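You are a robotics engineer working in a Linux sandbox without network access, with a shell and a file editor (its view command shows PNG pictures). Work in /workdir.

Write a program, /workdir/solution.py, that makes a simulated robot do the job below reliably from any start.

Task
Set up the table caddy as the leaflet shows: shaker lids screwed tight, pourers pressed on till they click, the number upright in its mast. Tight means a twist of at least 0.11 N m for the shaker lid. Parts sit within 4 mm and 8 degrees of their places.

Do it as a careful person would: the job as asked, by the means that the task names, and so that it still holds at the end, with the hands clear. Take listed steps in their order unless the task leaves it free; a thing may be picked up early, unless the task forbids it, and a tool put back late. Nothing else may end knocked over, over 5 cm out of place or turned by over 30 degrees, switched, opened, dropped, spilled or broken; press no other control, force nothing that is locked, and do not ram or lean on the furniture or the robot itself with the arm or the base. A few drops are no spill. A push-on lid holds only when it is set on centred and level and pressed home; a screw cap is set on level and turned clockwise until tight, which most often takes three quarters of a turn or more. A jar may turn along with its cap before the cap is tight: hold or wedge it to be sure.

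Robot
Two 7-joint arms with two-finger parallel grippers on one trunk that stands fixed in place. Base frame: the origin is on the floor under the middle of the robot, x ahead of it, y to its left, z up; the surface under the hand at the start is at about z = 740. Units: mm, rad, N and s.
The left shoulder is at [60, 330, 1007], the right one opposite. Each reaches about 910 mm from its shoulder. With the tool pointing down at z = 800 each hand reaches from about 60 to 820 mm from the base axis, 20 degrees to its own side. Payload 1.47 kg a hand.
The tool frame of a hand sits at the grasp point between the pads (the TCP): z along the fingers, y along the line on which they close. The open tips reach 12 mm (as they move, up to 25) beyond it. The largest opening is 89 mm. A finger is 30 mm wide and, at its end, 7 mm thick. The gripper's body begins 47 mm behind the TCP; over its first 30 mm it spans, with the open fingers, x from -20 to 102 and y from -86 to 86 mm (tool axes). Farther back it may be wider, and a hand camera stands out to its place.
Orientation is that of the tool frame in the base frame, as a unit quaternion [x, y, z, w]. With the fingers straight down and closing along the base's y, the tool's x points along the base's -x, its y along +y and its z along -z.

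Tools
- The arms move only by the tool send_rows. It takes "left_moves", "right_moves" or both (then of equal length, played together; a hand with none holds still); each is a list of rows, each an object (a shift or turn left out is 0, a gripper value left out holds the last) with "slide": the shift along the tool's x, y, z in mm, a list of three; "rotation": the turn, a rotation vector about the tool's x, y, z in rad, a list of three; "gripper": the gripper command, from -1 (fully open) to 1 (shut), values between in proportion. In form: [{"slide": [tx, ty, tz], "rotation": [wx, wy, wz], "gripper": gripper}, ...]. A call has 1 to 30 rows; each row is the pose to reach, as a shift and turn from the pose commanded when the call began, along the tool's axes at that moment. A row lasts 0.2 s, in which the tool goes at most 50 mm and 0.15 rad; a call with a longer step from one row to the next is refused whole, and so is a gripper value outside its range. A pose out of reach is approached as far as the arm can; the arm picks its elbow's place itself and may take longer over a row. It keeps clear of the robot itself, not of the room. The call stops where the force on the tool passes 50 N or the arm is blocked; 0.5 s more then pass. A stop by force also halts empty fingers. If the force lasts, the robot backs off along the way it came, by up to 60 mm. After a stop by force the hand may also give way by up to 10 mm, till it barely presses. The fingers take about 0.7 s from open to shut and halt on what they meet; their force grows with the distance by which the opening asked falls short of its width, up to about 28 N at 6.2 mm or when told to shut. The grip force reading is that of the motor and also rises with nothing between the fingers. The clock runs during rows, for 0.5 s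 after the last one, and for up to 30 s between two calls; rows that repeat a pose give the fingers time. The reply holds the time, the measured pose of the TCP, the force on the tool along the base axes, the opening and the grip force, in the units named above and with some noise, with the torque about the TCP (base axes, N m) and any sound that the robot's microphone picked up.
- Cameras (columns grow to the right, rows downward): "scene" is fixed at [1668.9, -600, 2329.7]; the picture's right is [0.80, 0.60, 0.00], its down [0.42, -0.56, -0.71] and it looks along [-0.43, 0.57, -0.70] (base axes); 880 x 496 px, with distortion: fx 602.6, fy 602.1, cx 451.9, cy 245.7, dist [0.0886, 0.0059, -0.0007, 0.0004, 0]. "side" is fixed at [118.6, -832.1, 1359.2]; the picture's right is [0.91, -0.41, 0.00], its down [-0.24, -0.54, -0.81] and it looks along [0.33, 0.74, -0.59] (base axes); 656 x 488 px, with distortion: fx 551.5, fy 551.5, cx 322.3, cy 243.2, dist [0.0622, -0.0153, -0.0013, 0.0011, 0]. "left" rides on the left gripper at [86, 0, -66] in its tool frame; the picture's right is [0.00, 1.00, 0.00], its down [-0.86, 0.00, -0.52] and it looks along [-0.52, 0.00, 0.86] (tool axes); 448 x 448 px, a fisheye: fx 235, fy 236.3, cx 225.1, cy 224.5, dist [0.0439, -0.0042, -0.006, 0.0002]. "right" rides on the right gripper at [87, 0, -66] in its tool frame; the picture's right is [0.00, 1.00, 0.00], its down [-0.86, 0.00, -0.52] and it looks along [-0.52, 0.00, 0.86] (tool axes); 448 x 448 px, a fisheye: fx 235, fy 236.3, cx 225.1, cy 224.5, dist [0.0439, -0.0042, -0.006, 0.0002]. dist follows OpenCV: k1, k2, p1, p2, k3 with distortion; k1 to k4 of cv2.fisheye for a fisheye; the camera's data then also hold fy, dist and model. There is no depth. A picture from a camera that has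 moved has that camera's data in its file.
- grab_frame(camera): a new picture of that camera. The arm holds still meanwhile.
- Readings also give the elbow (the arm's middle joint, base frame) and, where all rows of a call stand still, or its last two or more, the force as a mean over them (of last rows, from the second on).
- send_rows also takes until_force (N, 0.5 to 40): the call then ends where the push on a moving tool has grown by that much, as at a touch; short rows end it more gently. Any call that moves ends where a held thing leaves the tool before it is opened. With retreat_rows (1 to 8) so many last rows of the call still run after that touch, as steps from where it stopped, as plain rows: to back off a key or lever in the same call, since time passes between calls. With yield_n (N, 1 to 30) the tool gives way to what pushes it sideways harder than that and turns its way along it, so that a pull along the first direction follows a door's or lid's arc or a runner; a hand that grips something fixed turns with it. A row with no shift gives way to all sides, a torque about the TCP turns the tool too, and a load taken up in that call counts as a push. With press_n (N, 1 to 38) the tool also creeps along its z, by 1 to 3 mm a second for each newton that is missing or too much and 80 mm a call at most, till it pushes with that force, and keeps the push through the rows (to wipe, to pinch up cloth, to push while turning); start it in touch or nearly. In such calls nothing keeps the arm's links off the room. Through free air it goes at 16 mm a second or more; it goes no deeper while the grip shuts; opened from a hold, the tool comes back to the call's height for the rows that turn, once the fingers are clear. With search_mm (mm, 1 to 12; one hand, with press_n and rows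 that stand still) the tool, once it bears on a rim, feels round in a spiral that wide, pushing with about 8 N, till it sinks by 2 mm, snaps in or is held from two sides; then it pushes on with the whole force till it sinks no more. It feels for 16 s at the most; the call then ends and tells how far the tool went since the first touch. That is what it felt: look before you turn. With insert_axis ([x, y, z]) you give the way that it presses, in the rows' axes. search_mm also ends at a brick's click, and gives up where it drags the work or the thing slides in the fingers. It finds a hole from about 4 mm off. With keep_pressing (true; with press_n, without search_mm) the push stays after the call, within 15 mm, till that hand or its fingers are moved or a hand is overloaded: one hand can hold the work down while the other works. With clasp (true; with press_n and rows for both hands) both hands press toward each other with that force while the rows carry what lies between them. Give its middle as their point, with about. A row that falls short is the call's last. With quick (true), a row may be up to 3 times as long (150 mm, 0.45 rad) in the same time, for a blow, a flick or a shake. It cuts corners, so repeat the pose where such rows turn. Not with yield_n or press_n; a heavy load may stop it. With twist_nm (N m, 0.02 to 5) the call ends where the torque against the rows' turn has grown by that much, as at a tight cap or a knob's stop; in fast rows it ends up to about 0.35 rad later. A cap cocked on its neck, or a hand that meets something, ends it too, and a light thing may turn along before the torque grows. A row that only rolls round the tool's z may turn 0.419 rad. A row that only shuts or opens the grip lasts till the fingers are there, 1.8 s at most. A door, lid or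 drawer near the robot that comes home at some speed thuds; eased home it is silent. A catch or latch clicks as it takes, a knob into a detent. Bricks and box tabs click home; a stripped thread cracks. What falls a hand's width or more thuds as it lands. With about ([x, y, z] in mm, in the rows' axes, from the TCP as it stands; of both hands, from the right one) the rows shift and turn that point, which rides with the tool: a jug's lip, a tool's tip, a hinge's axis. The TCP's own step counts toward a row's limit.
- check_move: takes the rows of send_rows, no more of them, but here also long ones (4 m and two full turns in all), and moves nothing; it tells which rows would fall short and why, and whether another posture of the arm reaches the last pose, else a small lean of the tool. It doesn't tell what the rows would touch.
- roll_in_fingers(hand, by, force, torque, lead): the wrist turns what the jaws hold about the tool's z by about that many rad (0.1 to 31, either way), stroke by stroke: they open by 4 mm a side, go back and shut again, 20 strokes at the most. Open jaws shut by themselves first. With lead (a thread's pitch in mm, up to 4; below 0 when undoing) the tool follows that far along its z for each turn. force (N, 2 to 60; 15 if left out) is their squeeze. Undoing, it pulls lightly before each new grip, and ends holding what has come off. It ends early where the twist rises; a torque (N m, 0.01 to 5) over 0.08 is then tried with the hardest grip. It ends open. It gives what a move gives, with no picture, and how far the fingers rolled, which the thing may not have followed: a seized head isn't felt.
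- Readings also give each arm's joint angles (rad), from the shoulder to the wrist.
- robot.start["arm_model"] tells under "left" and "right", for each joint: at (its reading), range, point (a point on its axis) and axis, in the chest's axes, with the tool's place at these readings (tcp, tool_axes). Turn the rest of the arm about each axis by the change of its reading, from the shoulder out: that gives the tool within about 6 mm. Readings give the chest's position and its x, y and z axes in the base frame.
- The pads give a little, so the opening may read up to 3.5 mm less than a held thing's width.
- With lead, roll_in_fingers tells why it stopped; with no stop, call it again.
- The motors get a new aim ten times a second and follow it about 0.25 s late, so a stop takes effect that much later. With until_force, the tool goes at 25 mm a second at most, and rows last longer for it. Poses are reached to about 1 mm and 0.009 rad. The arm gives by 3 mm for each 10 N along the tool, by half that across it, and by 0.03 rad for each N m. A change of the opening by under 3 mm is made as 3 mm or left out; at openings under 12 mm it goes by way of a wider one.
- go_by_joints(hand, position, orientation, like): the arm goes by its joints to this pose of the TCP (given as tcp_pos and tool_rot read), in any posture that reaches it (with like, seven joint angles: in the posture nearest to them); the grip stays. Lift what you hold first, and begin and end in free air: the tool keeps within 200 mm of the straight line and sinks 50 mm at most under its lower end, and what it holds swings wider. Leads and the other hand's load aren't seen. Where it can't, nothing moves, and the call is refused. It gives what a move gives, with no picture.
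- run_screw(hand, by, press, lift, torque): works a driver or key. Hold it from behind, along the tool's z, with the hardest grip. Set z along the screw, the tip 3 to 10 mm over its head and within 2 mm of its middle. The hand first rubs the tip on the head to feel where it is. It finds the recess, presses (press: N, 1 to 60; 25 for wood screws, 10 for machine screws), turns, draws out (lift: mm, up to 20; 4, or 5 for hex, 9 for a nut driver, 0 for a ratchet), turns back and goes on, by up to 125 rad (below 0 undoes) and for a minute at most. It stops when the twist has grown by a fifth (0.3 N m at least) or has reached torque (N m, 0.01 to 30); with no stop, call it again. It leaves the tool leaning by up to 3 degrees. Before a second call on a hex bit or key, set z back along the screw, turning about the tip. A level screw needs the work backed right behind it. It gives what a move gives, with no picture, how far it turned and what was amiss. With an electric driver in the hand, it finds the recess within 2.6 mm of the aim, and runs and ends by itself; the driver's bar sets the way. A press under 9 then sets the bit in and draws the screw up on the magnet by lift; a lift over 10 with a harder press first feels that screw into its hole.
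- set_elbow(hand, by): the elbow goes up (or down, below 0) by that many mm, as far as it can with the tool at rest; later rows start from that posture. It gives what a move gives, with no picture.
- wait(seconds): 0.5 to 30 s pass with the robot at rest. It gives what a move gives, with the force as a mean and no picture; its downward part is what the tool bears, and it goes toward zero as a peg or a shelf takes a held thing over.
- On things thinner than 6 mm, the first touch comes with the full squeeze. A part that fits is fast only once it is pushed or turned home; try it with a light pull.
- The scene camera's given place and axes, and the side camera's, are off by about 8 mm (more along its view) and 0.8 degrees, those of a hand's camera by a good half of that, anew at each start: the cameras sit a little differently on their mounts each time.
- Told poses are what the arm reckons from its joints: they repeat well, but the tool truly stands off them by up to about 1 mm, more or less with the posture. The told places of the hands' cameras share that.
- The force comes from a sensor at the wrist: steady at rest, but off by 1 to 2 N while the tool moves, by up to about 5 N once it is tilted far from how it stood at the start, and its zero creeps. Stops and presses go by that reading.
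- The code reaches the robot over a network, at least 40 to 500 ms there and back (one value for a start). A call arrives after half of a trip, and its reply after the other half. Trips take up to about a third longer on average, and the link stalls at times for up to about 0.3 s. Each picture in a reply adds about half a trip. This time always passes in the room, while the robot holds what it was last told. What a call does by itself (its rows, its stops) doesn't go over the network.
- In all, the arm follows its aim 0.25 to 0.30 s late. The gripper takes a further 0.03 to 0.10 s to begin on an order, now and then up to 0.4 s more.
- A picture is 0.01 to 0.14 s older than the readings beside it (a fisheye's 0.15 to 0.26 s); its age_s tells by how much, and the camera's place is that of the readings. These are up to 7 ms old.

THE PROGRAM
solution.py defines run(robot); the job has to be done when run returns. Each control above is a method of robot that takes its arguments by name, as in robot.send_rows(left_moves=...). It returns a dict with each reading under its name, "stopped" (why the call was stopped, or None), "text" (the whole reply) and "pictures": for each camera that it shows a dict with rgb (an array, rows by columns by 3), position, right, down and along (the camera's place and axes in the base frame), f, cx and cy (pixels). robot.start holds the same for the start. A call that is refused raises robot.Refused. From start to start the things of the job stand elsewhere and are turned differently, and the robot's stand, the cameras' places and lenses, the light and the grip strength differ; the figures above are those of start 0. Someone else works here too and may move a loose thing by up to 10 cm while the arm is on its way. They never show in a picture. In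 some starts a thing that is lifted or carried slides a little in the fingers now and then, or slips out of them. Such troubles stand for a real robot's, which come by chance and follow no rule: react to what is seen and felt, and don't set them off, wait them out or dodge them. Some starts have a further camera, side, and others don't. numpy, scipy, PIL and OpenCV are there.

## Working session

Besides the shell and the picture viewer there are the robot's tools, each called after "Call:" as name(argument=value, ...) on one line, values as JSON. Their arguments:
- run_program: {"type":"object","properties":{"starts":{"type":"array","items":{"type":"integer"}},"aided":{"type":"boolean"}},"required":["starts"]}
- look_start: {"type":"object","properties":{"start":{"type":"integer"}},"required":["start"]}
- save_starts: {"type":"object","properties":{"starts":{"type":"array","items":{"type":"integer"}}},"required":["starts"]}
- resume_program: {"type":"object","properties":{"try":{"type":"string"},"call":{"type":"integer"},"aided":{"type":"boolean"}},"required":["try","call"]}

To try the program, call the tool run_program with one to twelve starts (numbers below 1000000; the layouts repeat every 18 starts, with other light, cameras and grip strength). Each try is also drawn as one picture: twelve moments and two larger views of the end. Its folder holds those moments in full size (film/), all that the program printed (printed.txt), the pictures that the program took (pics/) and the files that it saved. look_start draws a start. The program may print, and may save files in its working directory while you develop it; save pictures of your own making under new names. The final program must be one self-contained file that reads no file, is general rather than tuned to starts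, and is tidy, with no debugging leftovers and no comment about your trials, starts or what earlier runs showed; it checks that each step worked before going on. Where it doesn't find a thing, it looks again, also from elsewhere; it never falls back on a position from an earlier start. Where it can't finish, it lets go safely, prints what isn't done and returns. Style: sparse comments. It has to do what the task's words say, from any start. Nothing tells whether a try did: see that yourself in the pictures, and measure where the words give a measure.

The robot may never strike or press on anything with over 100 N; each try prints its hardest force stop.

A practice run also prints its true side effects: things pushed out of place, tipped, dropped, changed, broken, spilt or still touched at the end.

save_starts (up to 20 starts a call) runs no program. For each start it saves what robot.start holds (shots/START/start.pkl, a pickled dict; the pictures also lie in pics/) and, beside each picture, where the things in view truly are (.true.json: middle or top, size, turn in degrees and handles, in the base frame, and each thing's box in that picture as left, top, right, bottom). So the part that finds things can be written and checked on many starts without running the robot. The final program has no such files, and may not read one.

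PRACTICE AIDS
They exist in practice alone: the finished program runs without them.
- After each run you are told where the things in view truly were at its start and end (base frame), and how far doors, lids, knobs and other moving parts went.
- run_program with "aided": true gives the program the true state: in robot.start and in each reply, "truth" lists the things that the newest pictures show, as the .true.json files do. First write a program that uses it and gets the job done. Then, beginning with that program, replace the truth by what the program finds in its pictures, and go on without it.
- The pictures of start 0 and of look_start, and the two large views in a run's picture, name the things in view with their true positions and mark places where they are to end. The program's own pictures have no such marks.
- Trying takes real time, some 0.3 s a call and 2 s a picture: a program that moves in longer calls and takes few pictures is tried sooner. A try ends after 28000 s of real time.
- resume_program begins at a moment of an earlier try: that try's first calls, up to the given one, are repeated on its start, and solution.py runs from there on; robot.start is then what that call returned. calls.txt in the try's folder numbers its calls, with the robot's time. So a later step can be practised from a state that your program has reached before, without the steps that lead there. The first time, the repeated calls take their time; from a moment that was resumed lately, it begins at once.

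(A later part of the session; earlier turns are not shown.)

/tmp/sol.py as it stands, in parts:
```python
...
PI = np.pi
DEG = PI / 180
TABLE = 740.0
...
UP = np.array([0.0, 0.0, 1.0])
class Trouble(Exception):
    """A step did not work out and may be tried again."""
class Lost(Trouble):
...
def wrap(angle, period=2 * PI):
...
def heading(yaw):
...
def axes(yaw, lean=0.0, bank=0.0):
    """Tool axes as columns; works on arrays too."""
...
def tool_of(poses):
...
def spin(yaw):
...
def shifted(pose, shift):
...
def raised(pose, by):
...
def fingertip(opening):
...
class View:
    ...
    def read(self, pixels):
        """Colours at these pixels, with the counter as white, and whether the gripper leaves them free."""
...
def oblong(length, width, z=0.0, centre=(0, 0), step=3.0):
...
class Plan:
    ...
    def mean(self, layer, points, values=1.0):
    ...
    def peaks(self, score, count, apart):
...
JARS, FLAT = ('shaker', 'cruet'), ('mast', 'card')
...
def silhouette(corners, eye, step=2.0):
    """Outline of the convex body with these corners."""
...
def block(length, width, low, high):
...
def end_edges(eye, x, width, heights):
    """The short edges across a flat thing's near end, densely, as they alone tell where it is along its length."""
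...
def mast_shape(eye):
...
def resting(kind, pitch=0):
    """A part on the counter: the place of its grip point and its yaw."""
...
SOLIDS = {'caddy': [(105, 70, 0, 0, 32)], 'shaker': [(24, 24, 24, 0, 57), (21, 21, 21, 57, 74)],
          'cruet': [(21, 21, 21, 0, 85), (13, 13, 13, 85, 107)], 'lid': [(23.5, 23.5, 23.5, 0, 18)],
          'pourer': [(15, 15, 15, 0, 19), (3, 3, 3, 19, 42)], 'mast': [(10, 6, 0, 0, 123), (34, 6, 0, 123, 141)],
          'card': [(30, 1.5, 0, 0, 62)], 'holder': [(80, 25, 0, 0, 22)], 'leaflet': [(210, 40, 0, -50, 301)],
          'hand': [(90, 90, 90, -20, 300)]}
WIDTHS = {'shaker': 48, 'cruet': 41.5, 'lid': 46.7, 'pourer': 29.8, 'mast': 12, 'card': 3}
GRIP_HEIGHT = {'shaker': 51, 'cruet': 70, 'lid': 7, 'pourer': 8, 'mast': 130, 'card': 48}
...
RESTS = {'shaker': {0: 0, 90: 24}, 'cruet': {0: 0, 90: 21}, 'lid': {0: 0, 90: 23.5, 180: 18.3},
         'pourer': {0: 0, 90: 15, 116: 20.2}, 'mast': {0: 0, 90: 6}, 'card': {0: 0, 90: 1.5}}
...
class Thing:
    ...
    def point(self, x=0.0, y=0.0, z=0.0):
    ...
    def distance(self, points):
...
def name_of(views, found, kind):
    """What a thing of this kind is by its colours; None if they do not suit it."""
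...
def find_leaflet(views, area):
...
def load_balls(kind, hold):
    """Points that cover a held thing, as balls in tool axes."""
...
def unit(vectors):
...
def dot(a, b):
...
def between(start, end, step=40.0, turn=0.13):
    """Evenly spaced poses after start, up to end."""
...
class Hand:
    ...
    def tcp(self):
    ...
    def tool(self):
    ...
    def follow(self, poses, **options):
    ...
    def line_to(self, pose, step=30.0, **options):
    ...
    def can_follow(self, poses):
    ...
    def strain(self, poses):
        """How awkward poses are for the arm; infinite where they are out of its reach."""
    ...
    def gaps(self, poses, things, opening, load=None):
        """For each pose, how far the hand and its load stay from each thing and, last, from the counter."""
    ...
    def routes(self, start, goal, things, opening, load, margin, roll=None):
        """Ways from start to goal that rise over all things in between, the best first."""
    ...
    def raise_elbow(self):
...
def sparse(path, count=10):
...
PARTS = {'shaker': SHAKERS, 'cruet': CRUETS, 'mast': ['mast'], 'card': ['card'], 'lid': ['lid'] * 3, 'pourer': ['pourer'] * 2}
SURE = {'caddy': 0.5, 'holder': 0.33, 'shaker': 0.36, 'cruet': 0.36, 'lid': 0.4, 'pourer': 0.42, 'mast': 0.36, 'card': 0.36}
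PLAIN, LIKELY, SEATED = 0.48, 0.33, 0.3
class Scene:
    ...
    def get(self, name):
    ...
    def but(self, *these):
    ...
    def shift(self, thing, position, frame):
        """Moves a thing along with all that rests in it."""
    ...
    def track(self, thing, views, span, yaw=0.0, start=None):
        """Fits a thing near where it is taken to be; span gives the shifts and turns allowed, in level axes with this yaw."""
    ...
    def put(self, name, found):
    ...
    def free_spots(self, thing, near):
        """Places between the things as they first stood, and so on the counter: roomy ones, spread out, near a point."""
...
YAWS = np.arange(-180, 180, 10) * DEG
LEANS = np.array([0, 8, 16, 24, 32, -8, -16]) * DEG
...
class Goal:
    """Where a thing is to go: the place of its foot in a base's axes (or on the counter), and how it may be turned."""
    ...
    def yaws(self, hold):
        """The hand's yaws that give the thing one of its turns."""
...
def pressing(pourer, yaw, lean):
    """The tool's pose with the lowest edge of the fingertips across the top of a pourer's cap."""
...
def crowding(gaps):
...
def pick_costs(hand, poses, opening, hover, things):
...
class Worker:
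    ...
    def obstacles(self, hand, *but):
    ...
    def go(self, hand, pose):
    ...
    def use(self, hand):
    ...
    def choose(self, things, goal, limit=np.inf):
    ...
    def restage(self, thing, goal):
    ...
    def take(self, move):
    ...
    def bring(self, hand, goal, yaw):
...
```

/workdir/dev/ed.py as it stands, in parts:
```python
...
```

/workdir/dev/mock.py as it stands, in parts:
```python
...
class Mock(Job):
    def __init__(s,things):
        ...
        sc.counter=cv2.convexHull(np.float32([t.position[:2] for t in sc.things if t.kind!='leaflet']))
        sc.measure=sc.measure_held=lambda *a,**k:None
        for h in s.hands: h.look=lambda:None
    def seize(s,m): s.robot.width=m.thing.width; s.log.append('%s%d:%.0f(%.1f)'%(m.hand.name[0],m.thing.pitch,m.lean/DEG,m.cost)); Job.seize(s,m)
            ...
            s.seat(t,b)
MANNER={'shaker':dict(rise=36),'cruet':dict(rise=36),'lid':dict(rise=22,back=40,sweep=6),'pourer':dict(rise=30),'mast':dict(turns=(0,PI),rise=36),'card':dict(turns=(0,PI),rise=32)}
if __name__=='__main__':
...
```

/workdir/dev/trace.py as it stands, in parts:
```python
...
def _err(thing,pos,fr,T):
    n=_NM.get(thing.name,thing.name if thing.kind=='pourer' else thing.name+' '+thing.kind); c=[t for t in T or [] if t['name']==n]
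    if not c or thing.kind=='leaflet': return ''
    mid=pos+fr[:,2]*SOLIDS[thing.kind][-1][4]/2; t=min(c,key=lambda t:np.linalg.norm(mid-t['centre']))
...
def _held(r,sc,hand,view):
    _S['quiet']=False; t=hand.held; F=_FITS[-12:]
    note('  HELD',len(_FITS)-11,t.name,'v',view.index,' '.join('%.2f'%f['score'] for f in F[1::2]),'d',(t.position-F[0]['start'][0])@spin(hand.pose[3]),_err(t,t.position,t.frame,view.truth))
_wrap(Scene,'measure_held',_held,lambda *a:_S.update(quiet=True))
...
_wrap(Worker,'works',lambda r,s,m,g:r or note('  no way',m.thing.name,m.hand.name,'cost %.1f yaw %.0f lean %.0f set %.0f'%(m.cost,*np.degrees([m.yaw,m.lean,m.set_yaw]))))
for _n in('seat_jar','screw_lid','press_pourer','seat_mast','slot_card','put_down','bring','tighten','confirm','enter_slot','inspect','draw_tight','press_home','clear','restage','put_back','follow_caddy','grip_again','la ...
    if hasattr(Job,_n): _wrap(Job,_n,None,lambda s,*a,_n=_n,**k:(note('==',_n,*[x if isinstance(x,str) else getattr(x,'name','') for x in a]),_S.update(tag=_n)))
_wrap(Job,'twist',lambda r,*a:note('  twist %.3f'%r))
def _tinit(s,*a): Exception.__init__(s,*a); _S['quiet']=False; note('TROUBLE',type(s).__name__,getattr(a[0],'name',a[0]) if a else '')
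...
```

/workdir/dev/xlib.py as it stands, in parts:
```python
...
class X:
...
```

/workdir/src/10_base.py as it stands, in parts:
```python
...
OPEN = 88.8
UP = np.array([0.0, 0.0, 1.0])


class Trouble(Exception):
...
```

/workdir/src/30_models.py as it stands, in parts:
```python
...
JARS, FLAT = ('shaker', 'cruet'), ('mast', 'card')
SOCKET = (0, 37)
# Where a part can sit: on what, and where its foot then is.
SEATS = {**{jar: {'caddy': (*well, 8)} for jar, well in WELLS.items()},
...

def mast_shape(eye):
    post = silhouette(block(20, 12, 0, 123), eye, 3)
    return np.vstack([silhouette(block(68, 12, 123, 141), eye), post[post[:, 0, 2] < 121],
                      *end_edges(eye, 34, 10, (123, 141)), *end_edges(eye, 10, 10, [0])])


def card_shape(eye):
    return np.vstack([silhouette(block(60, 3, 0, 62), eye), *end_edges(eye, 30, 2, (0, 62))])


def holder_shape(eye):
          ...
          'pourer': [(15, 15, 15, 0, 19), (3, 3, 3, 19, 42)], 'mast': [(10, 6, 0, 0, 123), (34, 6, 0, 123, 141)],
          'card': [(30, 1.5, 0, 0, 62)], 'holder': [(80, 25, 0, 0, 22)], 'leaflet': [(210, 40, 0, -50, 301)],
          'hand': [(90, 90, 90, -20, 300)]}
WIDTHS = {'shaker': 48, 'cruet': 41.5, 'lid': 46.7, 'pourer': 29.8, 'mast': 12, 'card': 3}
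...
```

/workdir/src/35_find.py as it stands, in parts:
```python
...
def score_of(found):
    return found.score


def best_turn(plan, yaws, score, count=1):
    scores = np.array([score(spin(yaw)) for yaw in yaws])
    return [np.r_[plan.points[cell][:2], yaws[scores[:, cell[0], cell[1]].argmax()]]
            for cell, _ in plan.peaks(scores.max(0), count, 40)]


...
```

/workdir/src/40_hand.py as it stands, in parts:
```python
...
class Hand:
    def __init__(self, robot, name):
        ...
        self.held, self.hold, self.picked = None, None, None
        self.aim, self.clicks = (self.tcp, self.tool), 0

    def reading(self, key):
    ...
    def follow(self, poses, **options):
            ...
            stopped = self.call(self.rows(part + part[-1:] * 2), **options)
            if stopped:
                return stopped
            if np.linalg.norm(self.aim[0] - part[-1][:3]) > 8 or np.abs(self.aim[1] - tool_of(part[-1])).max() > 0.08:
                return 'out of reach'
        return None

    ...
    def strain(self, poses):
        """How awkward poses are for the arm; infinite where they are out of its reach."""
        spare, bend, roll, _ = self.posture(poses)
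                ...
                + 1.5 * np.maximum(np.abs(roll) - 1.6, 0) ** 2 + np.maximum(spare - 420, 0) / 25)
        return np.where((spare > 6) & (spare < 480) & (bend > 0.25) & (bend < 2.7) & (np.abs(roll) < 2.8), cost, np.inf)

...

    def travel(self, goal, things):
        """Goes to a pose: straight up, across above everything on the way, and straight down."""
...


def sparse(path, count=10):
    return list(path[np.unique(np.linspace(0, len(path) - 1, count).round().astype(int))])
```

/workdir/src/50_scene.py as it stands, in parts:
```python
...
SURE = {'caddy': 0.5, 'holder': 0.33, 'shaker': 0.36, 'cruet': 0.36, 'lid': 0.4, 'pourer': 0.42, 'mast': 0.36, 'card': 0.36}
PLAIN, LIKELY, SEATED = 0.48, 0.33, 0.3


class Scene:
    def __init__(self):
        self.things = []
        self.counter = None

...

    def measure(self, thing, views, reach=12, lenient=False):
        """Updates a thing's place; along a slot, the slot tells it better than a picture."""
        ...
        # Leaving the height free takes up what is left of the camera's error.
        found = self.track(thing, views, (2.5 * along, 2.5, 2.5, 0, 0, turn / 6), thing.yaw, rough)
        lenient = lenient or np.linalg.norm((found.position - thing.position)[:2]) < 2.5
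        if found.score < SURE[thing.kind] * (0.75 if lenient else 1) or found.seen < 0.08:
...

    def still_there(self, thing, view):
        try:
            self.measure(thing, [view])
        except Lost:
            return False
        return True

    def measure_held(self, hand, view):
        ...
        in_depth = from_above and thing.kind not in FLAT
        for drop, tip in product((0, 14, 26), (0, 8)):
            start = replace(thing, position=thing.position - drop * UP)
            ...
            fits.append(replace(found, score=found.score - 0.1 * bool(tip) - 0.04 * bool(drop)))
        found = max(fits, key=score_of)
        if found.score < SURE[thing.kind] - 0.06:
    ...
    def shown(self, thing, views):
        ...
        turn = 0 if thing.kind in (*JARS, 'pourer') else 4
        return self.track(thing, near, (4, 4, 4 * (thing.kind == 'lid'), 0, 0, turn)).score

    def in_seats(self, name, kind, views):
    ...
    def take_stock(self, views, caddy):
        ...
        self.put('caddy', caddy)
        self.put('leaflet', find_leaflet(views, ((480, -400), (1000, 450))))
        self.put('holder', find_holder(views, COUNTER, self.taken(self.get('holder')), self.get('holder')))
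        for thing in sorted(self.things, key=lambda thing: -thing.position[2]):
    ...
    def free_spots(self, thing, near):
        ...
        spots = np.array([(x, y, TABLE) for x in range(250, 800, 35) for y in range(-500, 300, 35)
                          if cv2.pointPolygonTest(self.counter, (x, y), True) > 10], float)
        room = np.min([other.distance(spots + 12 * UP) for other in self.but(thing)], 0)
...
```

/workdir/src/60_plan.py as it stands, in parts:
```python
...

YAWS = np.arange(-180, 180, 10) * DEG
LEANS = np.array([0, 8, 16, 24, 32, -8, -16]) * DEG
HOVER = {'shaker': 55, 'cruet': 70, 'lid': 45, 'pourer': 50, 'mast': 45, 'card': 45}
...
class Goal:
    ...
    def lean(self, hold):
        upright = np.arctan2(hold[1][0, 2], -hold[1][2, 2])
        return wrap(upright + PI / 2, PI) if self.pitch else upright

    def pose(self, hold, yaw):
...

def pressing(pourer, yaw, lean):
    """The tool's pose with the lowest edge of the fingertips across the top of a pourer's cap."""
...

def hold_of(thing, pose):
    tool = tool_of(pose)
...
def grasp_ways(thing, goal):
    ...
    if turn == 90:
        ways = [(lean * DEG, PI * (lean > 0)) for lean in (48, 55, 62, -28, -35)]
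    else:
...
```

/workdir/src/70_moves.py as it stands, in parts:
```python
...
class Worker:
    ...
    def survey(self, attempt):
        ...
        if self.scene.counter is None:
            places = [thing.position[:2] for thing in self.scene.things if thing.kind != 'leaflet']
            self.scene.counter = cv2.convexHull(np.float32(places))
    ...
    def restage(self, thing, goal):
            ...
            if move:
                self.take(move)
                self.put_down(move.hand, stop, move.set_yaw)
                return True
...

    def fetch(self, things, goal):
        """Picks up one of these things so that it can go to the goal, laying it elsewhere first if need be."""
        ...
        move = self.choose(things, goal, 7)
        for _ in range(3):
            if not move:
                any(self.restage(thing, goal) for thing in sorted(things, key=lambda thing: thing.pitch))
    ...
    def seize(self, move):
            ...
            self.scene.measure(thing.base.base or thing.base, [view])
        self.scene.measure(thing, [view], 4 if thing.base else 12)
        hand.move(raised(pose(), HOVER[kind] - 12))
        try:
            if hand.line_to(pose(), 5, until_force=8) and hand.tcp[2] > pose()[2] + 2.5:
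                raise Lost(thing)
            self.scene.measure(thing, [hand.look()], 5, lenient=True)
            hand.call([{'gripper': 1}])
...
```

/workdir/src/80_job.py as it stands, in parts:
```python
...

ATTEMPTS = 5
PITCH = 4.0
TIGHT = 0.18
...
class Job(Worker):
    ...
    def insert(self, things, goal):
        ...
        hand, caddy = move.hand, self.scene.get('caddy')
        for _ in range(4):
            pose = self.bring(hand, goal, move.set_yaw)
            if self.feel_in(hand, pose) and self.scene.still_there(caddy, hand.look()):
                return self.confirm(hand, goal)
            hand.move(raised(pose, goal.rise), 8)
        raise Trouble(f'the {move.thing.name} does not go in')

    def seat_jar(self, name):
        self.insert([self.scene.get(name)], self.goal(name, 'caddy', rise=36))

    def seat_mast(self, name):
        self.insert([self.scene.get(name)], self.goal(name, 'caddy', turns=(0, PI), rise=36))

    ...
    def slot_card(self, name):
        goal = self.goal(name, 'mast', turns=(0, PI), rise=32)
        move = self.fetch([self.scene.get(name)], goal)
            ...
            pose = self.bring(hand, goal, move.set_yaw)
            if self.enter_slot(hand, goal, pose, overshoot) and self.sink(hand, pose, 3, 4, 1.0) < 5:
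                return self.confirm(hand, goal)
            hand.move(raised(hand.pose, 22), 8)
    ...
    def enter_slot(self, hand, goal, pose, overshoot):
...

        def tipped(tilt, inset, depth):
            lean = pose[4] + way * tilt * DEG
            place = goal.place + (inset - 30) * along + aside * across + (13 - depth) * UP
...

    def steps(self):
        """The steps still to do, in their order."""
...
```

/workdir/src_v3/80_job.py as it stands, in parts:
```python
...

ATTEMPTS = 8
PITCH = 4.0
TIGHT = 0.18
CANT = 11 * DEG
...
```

```bash
cd /workdir && cp -r src src_v4 && cd dev && python3 - <<'E'
from ed import *
rep(FD,"""    scores = np.array([score(spin(yaw)) for yaw in yaws])
    return [np.r_[plan.points[cell][:2], yaws[scores[:, cell[0], cell[1]].argmax()]]
            for cell, _ in plan.peaks(scores.max(0), count, 40)]
""","""    best, best_yaw = -np.inf, 0.0
    for yaw in yaws:
        scores = score(spin(yaw))
        best, best_yaw = np.maximum(best, scores), np.where(scores > best, yaw, best_yaw)
    return [np.r_[plan.points[cell][:2], best_yaw[cell]] for cell, _ in plan.peaks(best, count, 40)]
""")
sub(MO,"def mast_shape(eye):","def card_shape",'''def mast_shape(eye):
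    post = np.vstack([silhouette(block(20, 12, 0, 123), eye, 3), *end_edges(eye, 10, 10, [0])])
    rays = eye - post[:, 0]
    by_head = post[:, 0] + rays * (141 - post[:, 0, 2:]) / np.maximum(rays[:, 2:], 1)
    slot = [oblong(SLOT[0], SLOT[1], 141, step=2)] if eye[2] > 141 + 2 * abs(eye[1]) else []
    return np.vstack([silhouette(block(68, 12, 123, 141), eye), *end_edges(eye, 34, 10, (123, 141)), *slot,
                      post[(post[:, 0, 2] < 121) & (np.abs(by_head[:, :2]) > (34, 6)).any(1)]])


''')
rep(MO,"SOCKET = (0, 37)\n","SOCKET, SLOT = (0, 37), [62, 4.5]\n")
rep(MO,"""'leaflet': [(210, 40, 0, -50, 301)],
          'hand': [(90, 90, 90, -20, 300)]}""","""'leaflet': [(210, 40, 0, -50, 301)],
          'shelf': [(300, 900, 0, 85, 135), (220, 900, 0, 135, 700)], 'hand': [(90, 90, 90, -20, 300)]}""")
rep(S,"""        found = self.track(thing, views, (2.5 * along, 2.5, 2.5, 0, 0, turn / 6), thing.yaw, rough)
""","""        fine = 2.5 * along, 2.5, 2.5, 0, 0, turn / 6
        found = max((self.track(thing, views, fine, thing.yaw, start) for start in (thing, rough)), key=score_of)
""")
E
cat > /tmp/mast.py <<'E'
from f import *
import re
R=[]
for d in sorted(glob.glob('/workdir/runs/03[2-5]*')):
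    if not glob.glob(d+'/fits.pkl'): continue
    L,F=load_run(d.split('/')[-1]); seen=set()
    for f in F:
        if f['kind']=='mast' and len(f.get('views',[0]))==1 and f['view'] not in seen and L[f['view']]['truth']:
            seen.add(f['view']); T=[t for t in L[f['view']]['truth'] if t['name']=='number mast']
            if T: R.append((d[-12:],L[f['view']],f,T[0]))
pickle.dump(R,open('/tmp/mast.pkl','wb')); print(len(R))
E
PYTHONPATH=.:$PYTHONPATH python3 /tmp/mast.py; cat > /tmp/mast2.py <<'E'
from f import *
R=pickle.load(open('/tmp/mast.pkl','rb'))
for slot in ([62,3.5],[62,4.5],[62,5.5]):
  SLOT[:]=slot; out={}
  for n,e,f,T in R:
    v=rview([e],0); sc,t=scene_of(f); t.base=1
    if T['tilt']>5: continue
    yaw=np.radians(T['yaw']); yaw=t.yaw+wrap(yaw-t.yaw,PI); t.position=np.r_[T['centre'][:2],t.position[2]]+spin(yaw)[:,1]*1.5; t.frame=spin(yaw+.03)
    r=sc.track(t,[v],(0,5,0,0,0,6),t.yaw); r=sc.track(t,[v],(0,2.5,2.5,0,0,1),t.yaw,r)
    out.setdefault(e['tag']+('+card' if e['state'][e['cam']+'_grip_width']<5 else ''),[]).append((r.score,((r.position-T['centre'])@spin(yaw))[1],np.degrees(wrap(np.arctan2(r.frame[1,0],r.frame[0,0])-yaw))))
  for k,a in out.items(): a=np.array(a); print(slot,k,len(a),'score %.2f min %.2f'%(a[:,0].mean(),a[:,0].min()),'across rms %.2f max %.1f'%(np.sqrt((a[:,1]**2).mean()),abs(a[:,1]).max()),'yaw rms %.1f max %.1f'%(np.sqrt((a[:,2]**2).mean()),abs(a[:,2]).max()))
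E
PYTHONPATH=.:$PYTHONPATH python3 /tmp/mast2.py
```

```text
50
[62, 3.5] seat_mast 12 score 0.62 min 0.52 across rms 0.75 max 1.3 yaw rms 0.3 max 0.6
[62, 3.5] bring 7 score 0.55 min 0.47 across rms 0.62 max 0.8 yaw rms 1.3 max 2.5
[62, 3.5] confirm 5 score 0.56 min 0.51 across rms 0.62 max 1.2 yaw rms 0.5 max 0.6
[62, 3.5] bring+card 20 score 0.56 min 0.49 across rms 1.21 max 2.1 yaw rms 1.0 max 1.8
[62, 3.5] clear 4 score 0.63 min 0.59 across rms 0.49 max 0.7 yaw rms 0.4 max 0.6
[62, 3.5]  2 score 0.65 min 0.63 across rms 0.31 max 0.4 yaw rms 0.2 max 0.3
[62, 4.5] seat_mast 12 score 0.62 min 0.50 across rms 0.76 max 1.3 yaw rms 0.3 max 0.4
[62, 4.5] bring 7 score 0.56 min 0.50 across rms 0.53 max 0.7 yaw rms 2.0 max 3.2
[62, 4.5] confirm 5 score 0.55 min 0.52 across rms 0.68 max 1.3 yaw rms 0.4 max 0.6
[62, 4.5] bring+card 20 score 0.56 min 0.49 across rms 1.21 max 2.1 yaw rms 1.0 max 1.8
[62, 4.5] clear 4 score 0.66 min 0.64 across rms 0.38 max 0.5 yaw rms 0.3 max 0.4
[62, 4.5]  2 score 0.69 min 0.68 across rms 0.20 max 0.3 yaw rms 0.1 max 0.1
[62, 5.5] seat_mast 12 score 0.54 min 0.45 across rms 0.78 max 1.3 yaw rms 0.3 max 0.6
[62, 5.5] bring 7 score 0.55 min 0.48 across rms 0.43 max 0.8 yaw rms 2.8 max 4.5
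[62, 5.5] confirm 5 score 0.48 min 0.42 across rms 0.69 max 1.3 yaw rms 0.6 max 0.9
[62, 5.5] bring+card 20 score 0.55 min 0.49 across rms 1.20 max 2.1 yaw rms 1.0 max 1.8
[62, 5.5] clear 4 score 0.63 min 0.61 across rms 0.46 max 0.7 yaw rms 0.3 max 0.4
[62, 5.5]  2 score 0.61 min 0.60 across rms 0.26 max 0.3 yaw rms 0.1 max 0.1
```

```bash
cd /workdir/dev && python3 - <<'E'
from ed import *
rep(MO,"SOCKET, SLOT = (0, 37), [62, 4.5]\n","SOCKET = (0, 37)\n")
rep(MO,"oblong(SLOT[0], SLOT[1], 141, step=2)","oblong(62, 4, 141, step=2)")
sub(S,"    def measure(self, thing","    def still_there",'''    def locate(self, thing, views, reach):
        """Fits a thing within reach of its place; along a slot, the slot tells that better than a picture."""
        turn = 12 if thing.lying else 0 if thing.pitch or thing.kind in (*JARS, 'pourer') else 6 if thing.kind in PARTS else 4
        along = not (thing.kind in FLAT and thing.base)
        rough = self.track(thing, views, (reach * along, reach, 0, 0, 0, turn), thing.yaw)
        # Leaving the height free takes up what is left of the camera's error.
        fine = 2.5 * along, 2.5, 2.5, 0, 0, turn / 6
        return max((self.track(thing, views, fine, thing.yaw, start) for start in (thing, rough)), key=score_of)

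    def measure(self, thing, views, reach=12, lenient=False):
        found = self.locate(thing, views, reach)
        lenient = lenient or np.linalg.norm((found.position - thing.position)[:2]) < 2.5
        if found.score < SURE[thing.kind] * (0.75 if lenient else 1) or found.seen < 0.08:
            raise Lost(thing)
        self.shift(thing, np.r_[found.position[:2], thing.position[2]], found.frame)
        return found.score

    def tipped_over(self, pourer, view):
        """Whether a lying pourer is in the other of its two rests."""
        place = np.r_[pourer.point(z=GRIP_HEIGHT['pourer'])[:2], pourer.yaw]
        other = Thing('pourer', 'pourer', *resting('pourer', 116 if pourer.pitch == 90 else 90)(place))
        return Scene(self.but(pourer)).locate(other, [view], 12).score > self.locate(pourer, [view], 3).score + 0.03

''')
rep(S,"        return found.score\n\n    def tipped","\n    def tipped")
rep(S,"""    def __init__(self):
        self.things = []
""","""    def __init__(self, things=()):
        self.things = list(things)
""")
sub(S,"        for drop, tip in product((0, 14, 26)","        found = max(fits",'''        for drop, tip, reach in [(0, 0, 0.2), *product((0, 14, 26), (0, 8), [1])]:
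            start = replace(thing, position=thing.position - drop * UP)
            rough = self.track(thing, [view], np.multiply(reach, (6 * in_depth, 0, 8, 0, tip, 0)), yaw, start)
            found = self.track(thing, [view], (1.5 * in_depth, 2 * from_above, 1.5, 0, tip / 4, 0), yaw, rough)
            fits.append(replace(found, score=found.score - 0.1 * bool(tip) - 0.04 * bool(drop)))
''')
rep(S,"""        return self.track(thing, near, (4, 4, 4 * (thing.kind == 'lid'), 0, 0, turn)).score
""","""        found = self.track(thing, near, (4, 4, 4 * (thing.kind == 'lid'), 0, 0, turn))
        return 0.0 if thing.kind == 'card' and len(views) > 1 and not name_of(views, found, 'card') else found.score
""")
rep(S,"""        self.put('leaflet', find_leaflet(views, ((480, -400), (1000, 450))))
""","""        leaflet = find_leaflet(views, ((480, -400), (1000, 450)))
        self.put('leaflet', leaflet)
        self.put('shelf', replace(leaflet, position=leaflet.position + SHELF_BEHIND_LEAFLET, frame=np.eye(3)))
""")
rep(S,"PLAIN, LIKELY, SEATED = 0.48, 0.33, 0.3\n","PLAIN, LIKELY, SEATED = 0.48, 0.33, 0.3\nSHELF_BEHIND_LEAFLET = 445, 0, 0\n")
rep(M,"if thing.kind != 'leaflet']","if thing.kind in SURE]")
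rep(M,"""        self.scene.measure(thing, [view], 4 if thing.base else 12)
""","""        self.scene.measure(thing, [view], 4 if thing.base else 12)
        if kind == 'pourer' and thing.lying and self.scene.tipped_over(thing, view):
            raise Lost(thing)
""")
rep(M,"""            if hand.line_to(pose(), 5, until_force=8) and hand.tcp[2] > pose()[2] + 2.5:
                raise Lost(thing)
""","""            if hand.line_to(pose(), 5, until_force=8) and hand.tcp[2] > pose()[2] + 2.5:
                raise Lost(thing)
""")
rep(M,"""        except Lost:
            hand.grip(thing.jaws)
""","""        except Lost:
            hand.misses.append(pose())
            hand.grip(thing.jaws)
""")
rep(H,"        self.aim, self.clicks = (self.tcp, self.tool), 0\n","        self.aim, self.clicks, self.misses = (self.tcp, self.tool), 0, []\n")
rep(H,"""        if stopped:
            raise Trouble(f'the {self.name} hand was stopped: {stopped}')

    def grip""","""        if stopped:
            self.misses.append(pose)
            raise Trouble(f'the {self.name} hand was stopped: {stopped}')

    def grip""")
rep(H,'''        """How awkward poses are for the arm; infinite where they are out of its reach."""''','''        """How awkward poses are for the arm, or near to one that failed; infinite where they are out of its reach."""''')
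rep(H,"""        return np.where((spare > 6)""","""        for miss in self.misses:
            off = np.concatenate([(poses - miss)[..., :3] / 60, wrap((poses - miss)[..., 3:]) / (0.7, 0.35)], -1)
            cost = cost + 4 * np.exp(-dot(off, off))
        return np.where((spare > 6)""")
sub(H,"    def travel(self, goal, things):","def sparse",'''    def route(self, goal, things, load):
        for margin in 32 if self.held else 40, 22, 12:
            for path in self.routes(self.pose, goal, things, self.opening, load, margin, self.roll):
                if self.can_follow(sparse(path) + [goal]):
                    return path
        return None

    def back_out(self, things, load):
        """Goes to a pose nearby from which the arm can rise freely."""
        start = self.pose
        ends = np.array([shifted(start, far * heading(way) + up * UP) + [0, 0, 0, 0, lean]
                         for far, way, up, lean in product((50, 120), YAWS[::3], (0, 50), (0, -start[4]))])
        lines = np.linspace(start, ends, 7, axis=1)
        room = self.gaps(lines, things, self.opening, load).min(-1)
        costs = self.strain(lines[:, -1]) + self.strain(raised(lines[:, -1], 120)) - np.minimum(room[:, -1], 30) / 10
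        costs[room[:, 1:].min(1) < min(room[0, 0], 10) - 1] = np.inf
        if np.isfinite(costs).any():
            self.line_to(ends[costs.argmin()], 10, until_force=12)

    def travel(self, goal, things):
        """Goes to a pose: straight up, across above everything on the way, and straight down."""
        self.raise_elbow()
        load = load_balls(self.held.kind, self.hold) if self.held else None
        path = self.route(goal, things, load)
        if path is None:
            self.back_out(things, load)
            path = self.route(goal, things, load)
        if path is None:
            self.misses.append(goal)
            raise Trouble(f'the {self.name} hand has no way there')
        if path[0, 2] > self.tcp[2] + 4:
            self.move(path[0])
        stopped = self.follow([pose for a, b in zip(path, path[1:]) for pose in between(a, b, 45, 0.135)])
        if stopped:
            self.misses.append(goal)
            raise Trouble(f'the {self.name} hand was stopped: {stopped}')
        if path[-1, 2] > goal[2] + 1:
            self.move(goal, 30 if path[-1, 2] > goal[2] + 150 else 5, until_force=12)


''')
rep(P,"YAWS = np.arange(-180, 180, 10) * DEG\n","")
rep(B,"UP = np.array([0.0, 0.0, 1.0])\n","UP = np.array([0.0, 0.0, 1.0])\nYAWS = np.arange(-180, 180, 10) * DEG\n")
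rep(P,"for lean in (48, 55, 62, -28, -35)]","for lean in (48, 55, 62, -28, -35) if lean > 0 or not goal.base]")
rep(P,"""        return wrap(upright + PI / 2, PI) if self.pitch else upright
""","""        return min(wrap(upright + self.pitch * DEG), wrap(upright - self.pitch * DEG), key=abs)
""")
sub(P,"def pressing(pourer, yaw, lean):","def hold_of",'''def pressing(point, yaw, lean):
    """The tool's pose with the lowest edge of the fingertips across a point."""
    yaw, lean, edge = *np.broadcast_arrays(yaw, lean), [-15 * np.sign(lean), 0, fingertip(13)]
    return np.concatenate([point - axes(yaw, lean) @ edge, yaw[..., None], lean[..., None]], -1)


''')
s=open('/workdir/'+J).read().replace("pressing(pourer, ","pressing(pourer.point(z=CAP_TOP), ").replace("ATTEMPTS = 5\n","ATTEMPTS = 8\nCAP_TOP = 19.7\n"); open('/workdir/'+J,'w').write(s)
rep(J,"""            hand.move(raised(pose, goal.rise), 8)
        raise Trouble(f'the {move.thing.name} does not go in')""","""            hand.move(raised(pose, goal.rise), 8)
        hand.misses.append(pose)
        raise Trouble(f'the {move.thing.name} does not go in')""")
rep(J,"turns=(0, PI), rise=32)","turns=(0, PI), rise=32, back=45)")
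rep(J,"""            if self.enter_slot(hand, goal, pose, overshoot) and self.sink(hand, pose, 3, 4, 1.0) < 5:
""","""            if self.enter_slot(hand, goal, pose, overshoot) and self.sink(hand, pose, 3, 4, 1.0) < 5 and self.caught(hand):
""")
rep(J,'''    def steps(self):''','''    def caught(self, hand):
        """Whether the held card meets the slot on both of its faces; it is left midway between these touches."""
        pose, touches = raised(hand.pose, 1.5), []
        for side in 1, -1:
            if hand.line_to(shifted(pose, 15 * side * hand.tool[:, 1]), 2, until_force=2):
                touches.append(hand.tcp - pose[:3])
        hand.move(shifted(pose, sum(touches) / 2 if len(touches) == 2 else 0), 3)
        return len(touches) == 2

    def steps(self):''')
s=open('/workdir/'+P).read()+'''

def pushes(hands, thing, things, counter):
    """Ways of pushing a thing to a roomy place with the shut fingertips, as (cost, hand, start, end), the best first."""
    middle, found = thing.point(z=SOLIDS[thing.kind][0][4] / 2), []
    tip = np.r_[middle[:2], max(middle[2] - 4, TABLE + 3)]
    for way, length in product(YAWS[::2], (60, 110, 170)):
        track = middle + np.outer(np.linspace(0, length, 12), heading(way))
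        track[-1, 2] = TABLE + 12
        room = np.min([other.distance(track) for other in things], 0)
        if room.min() < min(room[0], WIDTHS[thing.kind] / 2) - 3 or room[-1] < 45 or inside(counter, track[-1]) < 0:
            continue
        end = tip + (length - 25) * heading(way)
        for hand, lean in product(hands, LEANS[::2]):
            poses = pressing(np.linspace(tip - 30 * heading(way), end, 6)[:, None], way + np.arange(4) * PI / 2, np.full((6, 1), lean))
            costs = hand.strain(poses).max(0) + crowding(hand.gaps(poses, things, 0)).max(0) - min(room[-1], 90) / 15
            for back in (0, 12, 25, 50) if np.isfinite(costs).any() else ():
                starts = shifted(poses[0], -back * heading(way))
                total = costs + pick_costs(hand, starts, 0, 50, things + [thing]) + (length + back) / 80
                found.append((total.min(), hand, starts[total.argmin()], poses[-1, total.argmin()]))
    return sorted((push for push in found if np.isfinite(push[0])), key=lambda push: push[0])
'''
open('/workdir/'+P,'w').write(s)
rep(S,"""                          if cv2.pointPolygonTest(self.counter, (x, y), True) > 10], float)""","""                          if inside(self.counter, (x, y)) > 10], float)""")
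rep(S,"\n\nclass Scene:","""

def inside(polygon, point):
    return cv2.pointPolygonTest(polygon, (float(point[0]), float(point[1])), True)


class Scene:""")
rep(M,'''    def fetch(self, things, goal):''','''    def shift_clear(self, thing):
        """Lifts a fallen thing to a roomier place, as it lies; returns whether it did."""
        for spot in self.scene.free_spots(thing, thing.position) if thing.pitch else []:
            stop = Goal(spot + RESTS[thing.kind][thing.pitch] * UP, pitch=thing.pitch)
            move = np.linalg.norm(spot - thing.position) > 50 and self.choose([thing], stop)
            if move:
                self.take(move)
                self.put_down(move.hand, stop, move.set_yaw)
                return True
        return False

    def push_clear(self, thing):
        for _, hand, start, end in pushes(self.hands, thing, self.scene.but(thing), self.scene.counter)[:12]:
            self.use(hand)
            hand.grip(0)
            if hand.route(raised(start, 50), self.obstacles(hand), None) is not None:
                self.go(hand, raised(start, 50))
                hand.move(start, 4, until_force=5)
                if hand.line_to(end, 4, until_force=5):
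                    hand.misses.append(start)
                hand.line_to(shifted(hand.pose, 8 * unit(start[:3] - end[:3])))
                return

    def fetch(self, things, goal):''')
sub(M,"        for _ in range(3):\n            if not move:","        self.take(move)\n        return move",'''        for _ in range(4):
            if not move:
                things = sorted(things, key=lambda thing: thing.pitch)
                moved = any(self.restage(thing, goal) for thing in things)
                move = self.choose(things, goal)
                if not (move or moved or self.shift_clear(things[0])):
                    break
        if not move:
            if not things[0].base:
                self.push_clear(things[0])
            raise Trouble(f'no grasp takes the {things[0].name} to its place')
''')
rep(T,"'restage','put_back'","'restage','shift_clear','push_clear','caught','put_back'")
rep(T,"F=_FITS[-12:]","F=_FITS[-14:]"); rep(T,"len(_FITS)-11","len(_FITS)-13")
rep(T,"if not c or thing.kind=='leaflet'","if not c or thing.kind in('leaflet','shelf')")
rep(T,"_wrap(Job,'twist'","_wrap(Hand,'back_out',None,lambda *a:note('== back_out'))\n_wrap(Job,'twist'")
rep('dev/mock.py',"        sc.measure=sc.measure_held=lambda *a,**k:None\n","        sc.measure=sc.measure_held=sc.tipped_over=lambda *a,**k:None; sc.still_there=lambda *a:True\n        sc.things.append(Thing('shelf','shelf',sc.get('leaflet').position+SHELF_BEHIND_LEAFLET,np.eye(3)))\n")
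rep('dev/mock.py',"rise=32)}","rise=32,back=45)}")
E
cat > /tmp/m1.py <<'E'
from mock import *
# lids and pourers dropped anywhere near their way, with pushes played out ideally
SC=scenes(); rng=np.random.default_rng(int(sys.argv[1])); N={}
def _push(s,thing):
    ps=pushes(s.hands,thing,s.scene.but(thing),s.scene.counter)
    if not ps: s.log.append('NOPUSH'); s.stuck=True; return
    Job.push_clear(s,thing); c,h,a,b=ps[0]; w=unit((b-a)[:3]); mid=thing.point(z=SOLIDS[thing.kind][0][4]/2)
    tip=b[:3]+tool_of(b)@[-15*np.sign(b[4]),0,25]; thing.position=thing.position+((tip-mid)@w+25)*w; s.log.append('PUSH(%.1f)'%c)
Mock.push_clear=_push
_sc=Job.shift_clear
def _shift(s,t): r=_sc(s,t); s.log.append('SHIFT' if r else 'noshift'); return r
Mock.shift_clear=_shift
for s in map(int,sys.argv[2:]):
    o=f'{s} '
    for name,pitch in((('lid','herbs'),180),(('lid','herbs'),0),(('pourer','vinegar'),116),(('pourer','vinegar'),90)):
        job=Mock(SC[s]); job.stuck=False; t=job.upto(name); a=t.position[:2]; t.base=None; goal=job.goal(*name,**MANNER[t.kind]); t0=time.time()
        for _ in range(2000):
            t.position,t.frame=resting(t.kind,pitch)(np.r_[a+rng.uniform(0,1)*(goal.place[:2]-a)+rng.normal(0,45,2),rng.uniform(0,2*PI)])
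            pts=np.array([t.point(z=z) for z in np.linspace(0,SOLIDS[t.kind][-1][4],6)]); rr=np.array([15,15,15,3,3,3]) if t.kind=='pourer' else 23.5
            g=min((x.distance(pts)-rr).min() for x in job.scene.but(t))
            if 0<g<20 and inside(job.scene.counter,t.position)>-30: break
        p=np.round(t.position[:2]); r='FAIL'
        for k in range(3):
            try: m=job.fetch([t],goal); job.bring(m.hand,goal,m.set_yaw); r=''; break
            except Trouble as e:
                if job.stuck or 'no grasp' not in str(e): r='FAIL '+str(e)[:30]; break
        o+=f"| {t.kind}{pitch} {p if r else ''} {' '.join(job.log)} {r} {time.time()-t0:.0f}s "
    print(o,flush=True)
E
export PYTHONPATH=.:$PYTHONPATH; (timeout 560 python3 /tmp/m1.py 1 0 1 2 3 4 5 6 7 8 > /tmp/o1 2>&1 &  sleep 2; timeout 555 python3 /tmp/m1.py 2 9 10 11 12 13 14 15 16 17 > /tmp/o2 2>&1; wait); cat /tmp/o1 /tmp/o2
```

```text
Traceback (most recent call last):
  File "/tmp/m1.py", line 24, in <module>
    try: m=job.fetch([t],goal); job.bring(m.hand,goal,m.set_yaw); r=''; break
           ~~~~~~~~~^^^^^^^^^^
  File "/tmp/sol.py", line 1481, in fetch
    self.push_clear(things[0])
    ~~~~~~~~~~~~~~~^^^^^^^^^^^
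  File "/tmp/m1.py", line 5, in _push
    ps=pushes(s.hands,thing,s.scene.but(thing),s.scene.counter)
  File "/tmp/sol.py", line 1327, in pushes
    poses = pressing(np.linspace(tip - 30 * heading(way), end, 6)[:, None], way + np.arange(4) * PI / 2, np.full((6, 1), lean))
  File "/tmp/sol.py", line 1243, in pressing
    return np.concatenate([point - axes(yaw, lean) @ edge, yaw[..., None], lean[..., None]], -1)
                                   ~~~~~~~~~~~~~~~~^~~~~~
ValueError: setting an array element with a sequence. The requested array has an inhomogeneous shape after 1 dimensions. The detected shape was (3,) + inhomogeneous part.
Traceback (most recent call last):
  File "/tmp/m1.py", line 24, in <module>
    try: m=job.fetch([t],goal); job.bring(m.hand,goal,m.set_yaw); r=''; break
           ~~~~~~~~~^^^^^^^^^^
  File "/tmp/sol.py", line 1481, in fetch
    self.push_clear(things[0])
    ~~~~~~~~~~~~~~~^^^^^^^^^^^
  File "/tmp/m1.py", line 5, in _push
    ps=pushes(s.hands,thing,s.scene.but(thing),s.scene.counter)
  File "/tmp/sol.py", line 1327, in pushes
    poses = pressing(np.linspace(tip - 30 * heading(way), end, 6)[:, None], way + np.arange(4) * PI / 2, np.full((6, 1), lean))
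  File "/tmp/sol.py", line 1243, in pressing
    return np.concatenate([point - axes(yaw, lean) @ edge, yaw[..., None], lean[..., None]], -1)
                                   ~~~~~~~~~~~~~~~~^~~~~~
ValueError: setting an array element with a sequence. The requested array has an inhomogeneous shape after 1 dimensions. The detected shape was (3,) + inhomogeneous part.
```

```bash
cd /workdir/dev && python3 - <<'E'
from ed import *
sub(P,"    yaw, lean, edge = *np.broadcast_arrays","\n\ndef hold_of",'''    place = point - axes(yaw, lean) @ [-15 * np.sign(lean), 0, fingertip(13)]
    return np.stack(np.broadcast_arrays(*np.moveaxis(place, -1, 0), yaw, lean), -1)
''')
rep(P,"way + np.arange(4) * PI / 2, np.full((6, 1), lean))","way + np.arange(4) * PI / 2, lean)")
E
export PYTHONPATH=.:$PYTHONPATH OMP_NUM_THREADS=1 OPENBLAS_NUM_THREADS=1; (timeout 560 python3 /tmp/m1.py 1 0 1 2 3 4 5 6 7 8 > /tmp/o1 2>&1 &  sleep 2; timeout 555 python3 /tmp/m1.py 2 9 10 11 12 13 14 15 16 17 > /tmp/o2 2>&1; wait); cat /tmp/o1 /tmp/o2
```

```text
Traceback (most recent call last):
  File "/tmp/m1.py", line 24, in <module>
    try: m=job.fetch([t],goal); job.bring(m.hand,goal,m.set_yaw); r=''; break
           ~~~~~~~~~^^^^^^^^^^
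  File "/tmp/sol.py", line 1481, in fetch
    self.push_clear(things[0])
    ~~~~~~~~~~~~~~~^^^^^^^^^^^
  File "/tmp/m1.py", line 7, in _push
    Job.push_clear(s,thing); c,h,a,b=ps[0]; w=unit((b-a)[:3]); mid=thing.point(z=SOLIDS[thing.kind][0][4]/2)
    ~~~~~~~~~~~~~~^^^^^^^^^
  File "/tmp/sol.py", line 1456, in push_clear
    hand.grip(0)
    ~~~~~~~~~^^^
  File "/tmp/sol.py", line 849, in grip
    self.call([{'gripper': 1 - 2 * opening / OPEN}])
    ~~~~~~~~~^^^^^^^^^^^^^^^^^^^^^^^^^^^^^^^^^^^^^^^
  File "/tmp/sol.py", line 805, in call
    self.reply = self.robot.send_rows(**{f'{self.name}_moves': rows}, **options)
                 ~~~~~~~~~~~~~~~~~~~~^^^^^^^^^^^^^^^^^^^^^^^^^^^^^^^^^^^^^^^^^^^
  File "/workdir/dev/mock.py", line 20, in send_rows
    if 'gripper' in rows[0]: st[h+'_grip_width']=s.width if rows[0]['gripper']==1 else (1-rows[0]['gripper'])/2*OPEN
                                                 ^^^^^^^
AttributeError: 'Robot' object has no attribute 'width'
Traceback (most recent call last):
  File "/tmp/m1.py", line 24, in <module>
    try: m=job.fetch([t],goal); job.bring(m.hand,goal,m.set_yaw); r=''; break
           ~~~~~~~~~^^^^^^^^^^
  File "/tmp/sol.py", line 1481, in fetch
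    self.push_clear(things[0])
    ~~~~~~~~~~~~~~~^^^^^^^^^^^
  File "/tmp/m1.py", line 7, in _push
    Job.push_clear(s,thing); c,h,a,b=ps[0]; w=unit((b-a)[:3]); mid=thing.point(z=SOLIDS[thing.kind][0][4]/2)
    ~~~~~~~~~~~~~~^^^^^^^^^
  File "/tmp/sol.py", line 1456, in push_clear
    hand.grip(0)
    ~~~~~~~~~^^^
  File "/tmp/sol.py", line 849, in grip
    self.call([{'gripper': 1 - 2 * opening / OPEN}])
    ~~~~~~~~~^^^^^^^^^^^^^^^^^^^^^^^^^^^^^^^^^^^^^^^
  File "/tmp/sol.py", line 805, in call
    self.reply = self.robot.send_rows(**{f'{self.name}_moves': rows}, **options)
                 ~~~~~~~~~~~~~~~~~~~~^^^^^^^^^^^^^^^^^^^^^^^^^^^^^^^^^^^^^^^^^^^
  File "/workdir/dev/mock.py", line 20, in send_rows
    if 'gripper' in rows[0]: st[h+'_grip_width']=s.width if rows[0]['gripper']==1 else (1-rows[0]['gripper'])/2*OPEN
                                                 ^^^^^^^
AttributeError: 'Robot' object has no attribute 'width'
```

```bash
cd /workdir/dev && sed -i 's/    Job.push_clear(s,thing); c,h/    s.robot.width=0; Job.push_clear(s,thing); c,h/' /tmp/m1.py && export PYTHONPATH=.:$PYTHONPATH OMP_NUM_THREADS=1 OPENBLAS_NUM_THREADS=1; (timeout 560 python3 /tmp/m1.py 1 0 1 2 3 4 5 6 7 8 > /tmp/o1 2>&1 &  sleep 2; timeout 555 python3 /tmp/m1.py 2 9 10 11 12 13 14 15 16 17 > /tmp/o2 2>&1; wait); tail -n 12 /tmp/o1 /tmp/o2
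```

```text
==> /tmp/o1 <==
0 | lid180  r180:55(7.2) r90:62(1.3) r0:0(0.6)  4s | lid0  l0:-16(3.9)  1s | pourer116 [ 350. -205.] noshift NOPUSH FAIL no grasp takes the pourer to i 3s | pourer90  noshift PUSH(-0.3) r90:16(3.7) r90:48(1.7)  7s 
1 | lid180  r180:62(4.9) r90:48(1.4) r0:-8(1.1)  5s | lid0  r0:0(2.0)  0s | pourer116  r116:0(11.2) SHIFT r116:16(0.9) r90:48(1.6)  4s | pourer90 [ 630. -158.] noshift NOPUSH FAIL no grasp takes the pourer to i 3s 
2 | lid180  r180:62(4.9) l90:48(2.3) r0:0(1.5)  8s | lid0  l0:0(3.5)  0s | pourer116  noshift PUSH(0.8) r116:16(3.3) l90:48(1.4)  5s | pourer90  noshift PUSH(4.8) l90:8(2.2) l90:48(1.7)  5s 
3 | lid180 [ 448. -189.] noshift NOPUSH FAIL no grasp takes the lid to its  5s | lid0  l0:-16(4.0)  0s | pourer116  l116:-8(4.2) SHIFT l116:-16(1.6) l90:55(1.3)  5s | pourer90 [411.  27.] noshift NOPUSH FAIL no grasp takes the pourer to i 3s 
4 | lid180  l180:0(2.4) SHIFT r180:48(2.1) r90:48(3.8) l0:0(1.0)  10s | lid0  r0:-8(2.6)  0s | pourer116 [ 374. -198.] noshift NOPUSH FAIL no grasp takes the pourer to i 3s | pourer90 [ 356. -168.] noshift NOPUSH FAIL no grasp takes the pourer to i 3s 
5 | lid180  l180:16(12.4) SHIFT l180:62(1.9) l90:48(1.7) r0:0(1.0)  10s | lid0  r0:8(5.8)  0s | pourer116  l116:-16(5.9) r90:48(1.3)  2s | pourer90  noshift PUSH(22.3) r90:-8(2.2) l90:48(1.3)  6s 
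6 | lid180  r180:55(5.3) r90:48(1.6) r0:0(1.3)  6s | lid0  r0:-8(2.6)  1s | pourer116 [ 639. -196.] noshift NOPUSH FAIL no grasp takes the pourer to i 3s | pourer90 [ 607. -166.] noshift NOPUSH FAIL no grasp takes the pourer to i 3s 
7 | lid180  r180:8(4.7) SHIFT l180:55(6.1) r90:55(2.6) l0:0(0.7)  10s | lid0  r0:-16(3.3)  0s | pourer116  noshift PUSH(8.9) r116:-16(3.2) r90:55(1.6)  4s | pourer90  noshift PUSH(6.0) r90:0(2.3) r90:55(1.6)  4s 
8 | lid180  r180:-35(8.6) r90:48(1.6) l0:0(0.8)  6s | lid0  r0:0(1.1)  0s | pourer116  l116:0(5.4) SHIFT r116:-16(1.1) r90:48(1.1)  4s | pourer90  r90:8(2.0) r90:48(1.2)  2s 

==> /tmp/o2 <==
9 | lid180  r180:48(2.9) r90:48(1.2) r0:16(4.0)  6s | lid0 [ 699. -187.] noshift NOPUSH FAIL no grasp takes the lid to its  2s | pourer116  noshift PUSH(5.3) r116:16(3.0) r90:48(2.1)  6s | pourer90  l90:-16(7.6) r90:62(2.6)  4s 
10 | lid180  r180:48(8.7) r90:48(1.3) r0:-8(1.0)  5s | lid0  r0:-8(1.3)  0s | pourer116  l116:32(5.8) l90:48(1.6)  2s | pourer90  noshift PUSH(2.0) r90:-8(1.3) r90:48(1.3)  5s 
11 | lid180  l180:48(8.4) l90:48(1.4) l0:24(8.1)  5s | lid0  r0:-16(6.2) r0:24(7.9)  2s | pourer116  r116:-8(10.2) SHIFT r116:-16(0.3) r90:48(1.7)  5s | pourer90 [ 588. -141.] noshift NOPUSH FAIL no grasp takes the pourer to i 3s 
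12 | lid180  r180:-35(8.5) r90:48(2.1) r0:16(3.0)  7s | lid0  r0:24(3.1)  0s | pourer116  noshift PUSH(3.3) r116:-16(1.6) r90:48(1.5)  6s | pourer90 [ 492. -126.] noshift NOPUSH FAIL no grasp takes the pourer to i 3s 
13 | lid180  r180:62(7.9) r90:48(1.6) l0:8(2.2)  7s | lid0  r0:0(0.7) l0:8(2.2)  3s | pourer116  r116:-24(1.2) SHIFT r116:16(9.0) l90:48(1.9)  4s | pourer90  noshift PUSH(10.6) l90:-8(0.7) l90:48(1.5)  5s 
14 | lid180  l180:55(8.6) r90:48(1.8) r0:-8(1.8)  5s | lid0  l0:16(3.2)  0s | pourer116 [ 568. -110.] noshift NOPUSH FAIL no grasp takes the pourer to i 2s | pourer90  noshift PUSH(5.4) r90:-8(5.6) r90:62(2.5)  6s 
15 | lid180  r180:55(3.2) r90:48(1.4) r0:-16(1.7)  5s | lid0  l0:8(2.8)  0s | pourer116  l116:16(1.6) l90:48(1.6)  2s | pourer90 [ 453. -216.] noshift NOPUSH FAIL no grasp takes the pourer to i 3s 
16 | lid180  r180:55(2.4) r90:48(1.2) r0:-8(1.5)  7s | lid0  l0:16(2.6)  0s | pourer116  r116:-16(1.9) r90:48(1.8)  2s | pourer90 [ 554. -297.] noshift NOPUSH FAIL no grasp takes the pourer to i 4s 
17 | lid180  l180:48(2.6) l90:48(1.1) r0:0(0.7)  6s | lid0  l0:32(7.9) r0:0(0.7)  2s | pourer116  l116:0(5.6) SHIFT l116:24(0.8) r90:48(2.2)  5s | pourer90  r90:32(7.4) r90:48(2.1)  3s 
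```

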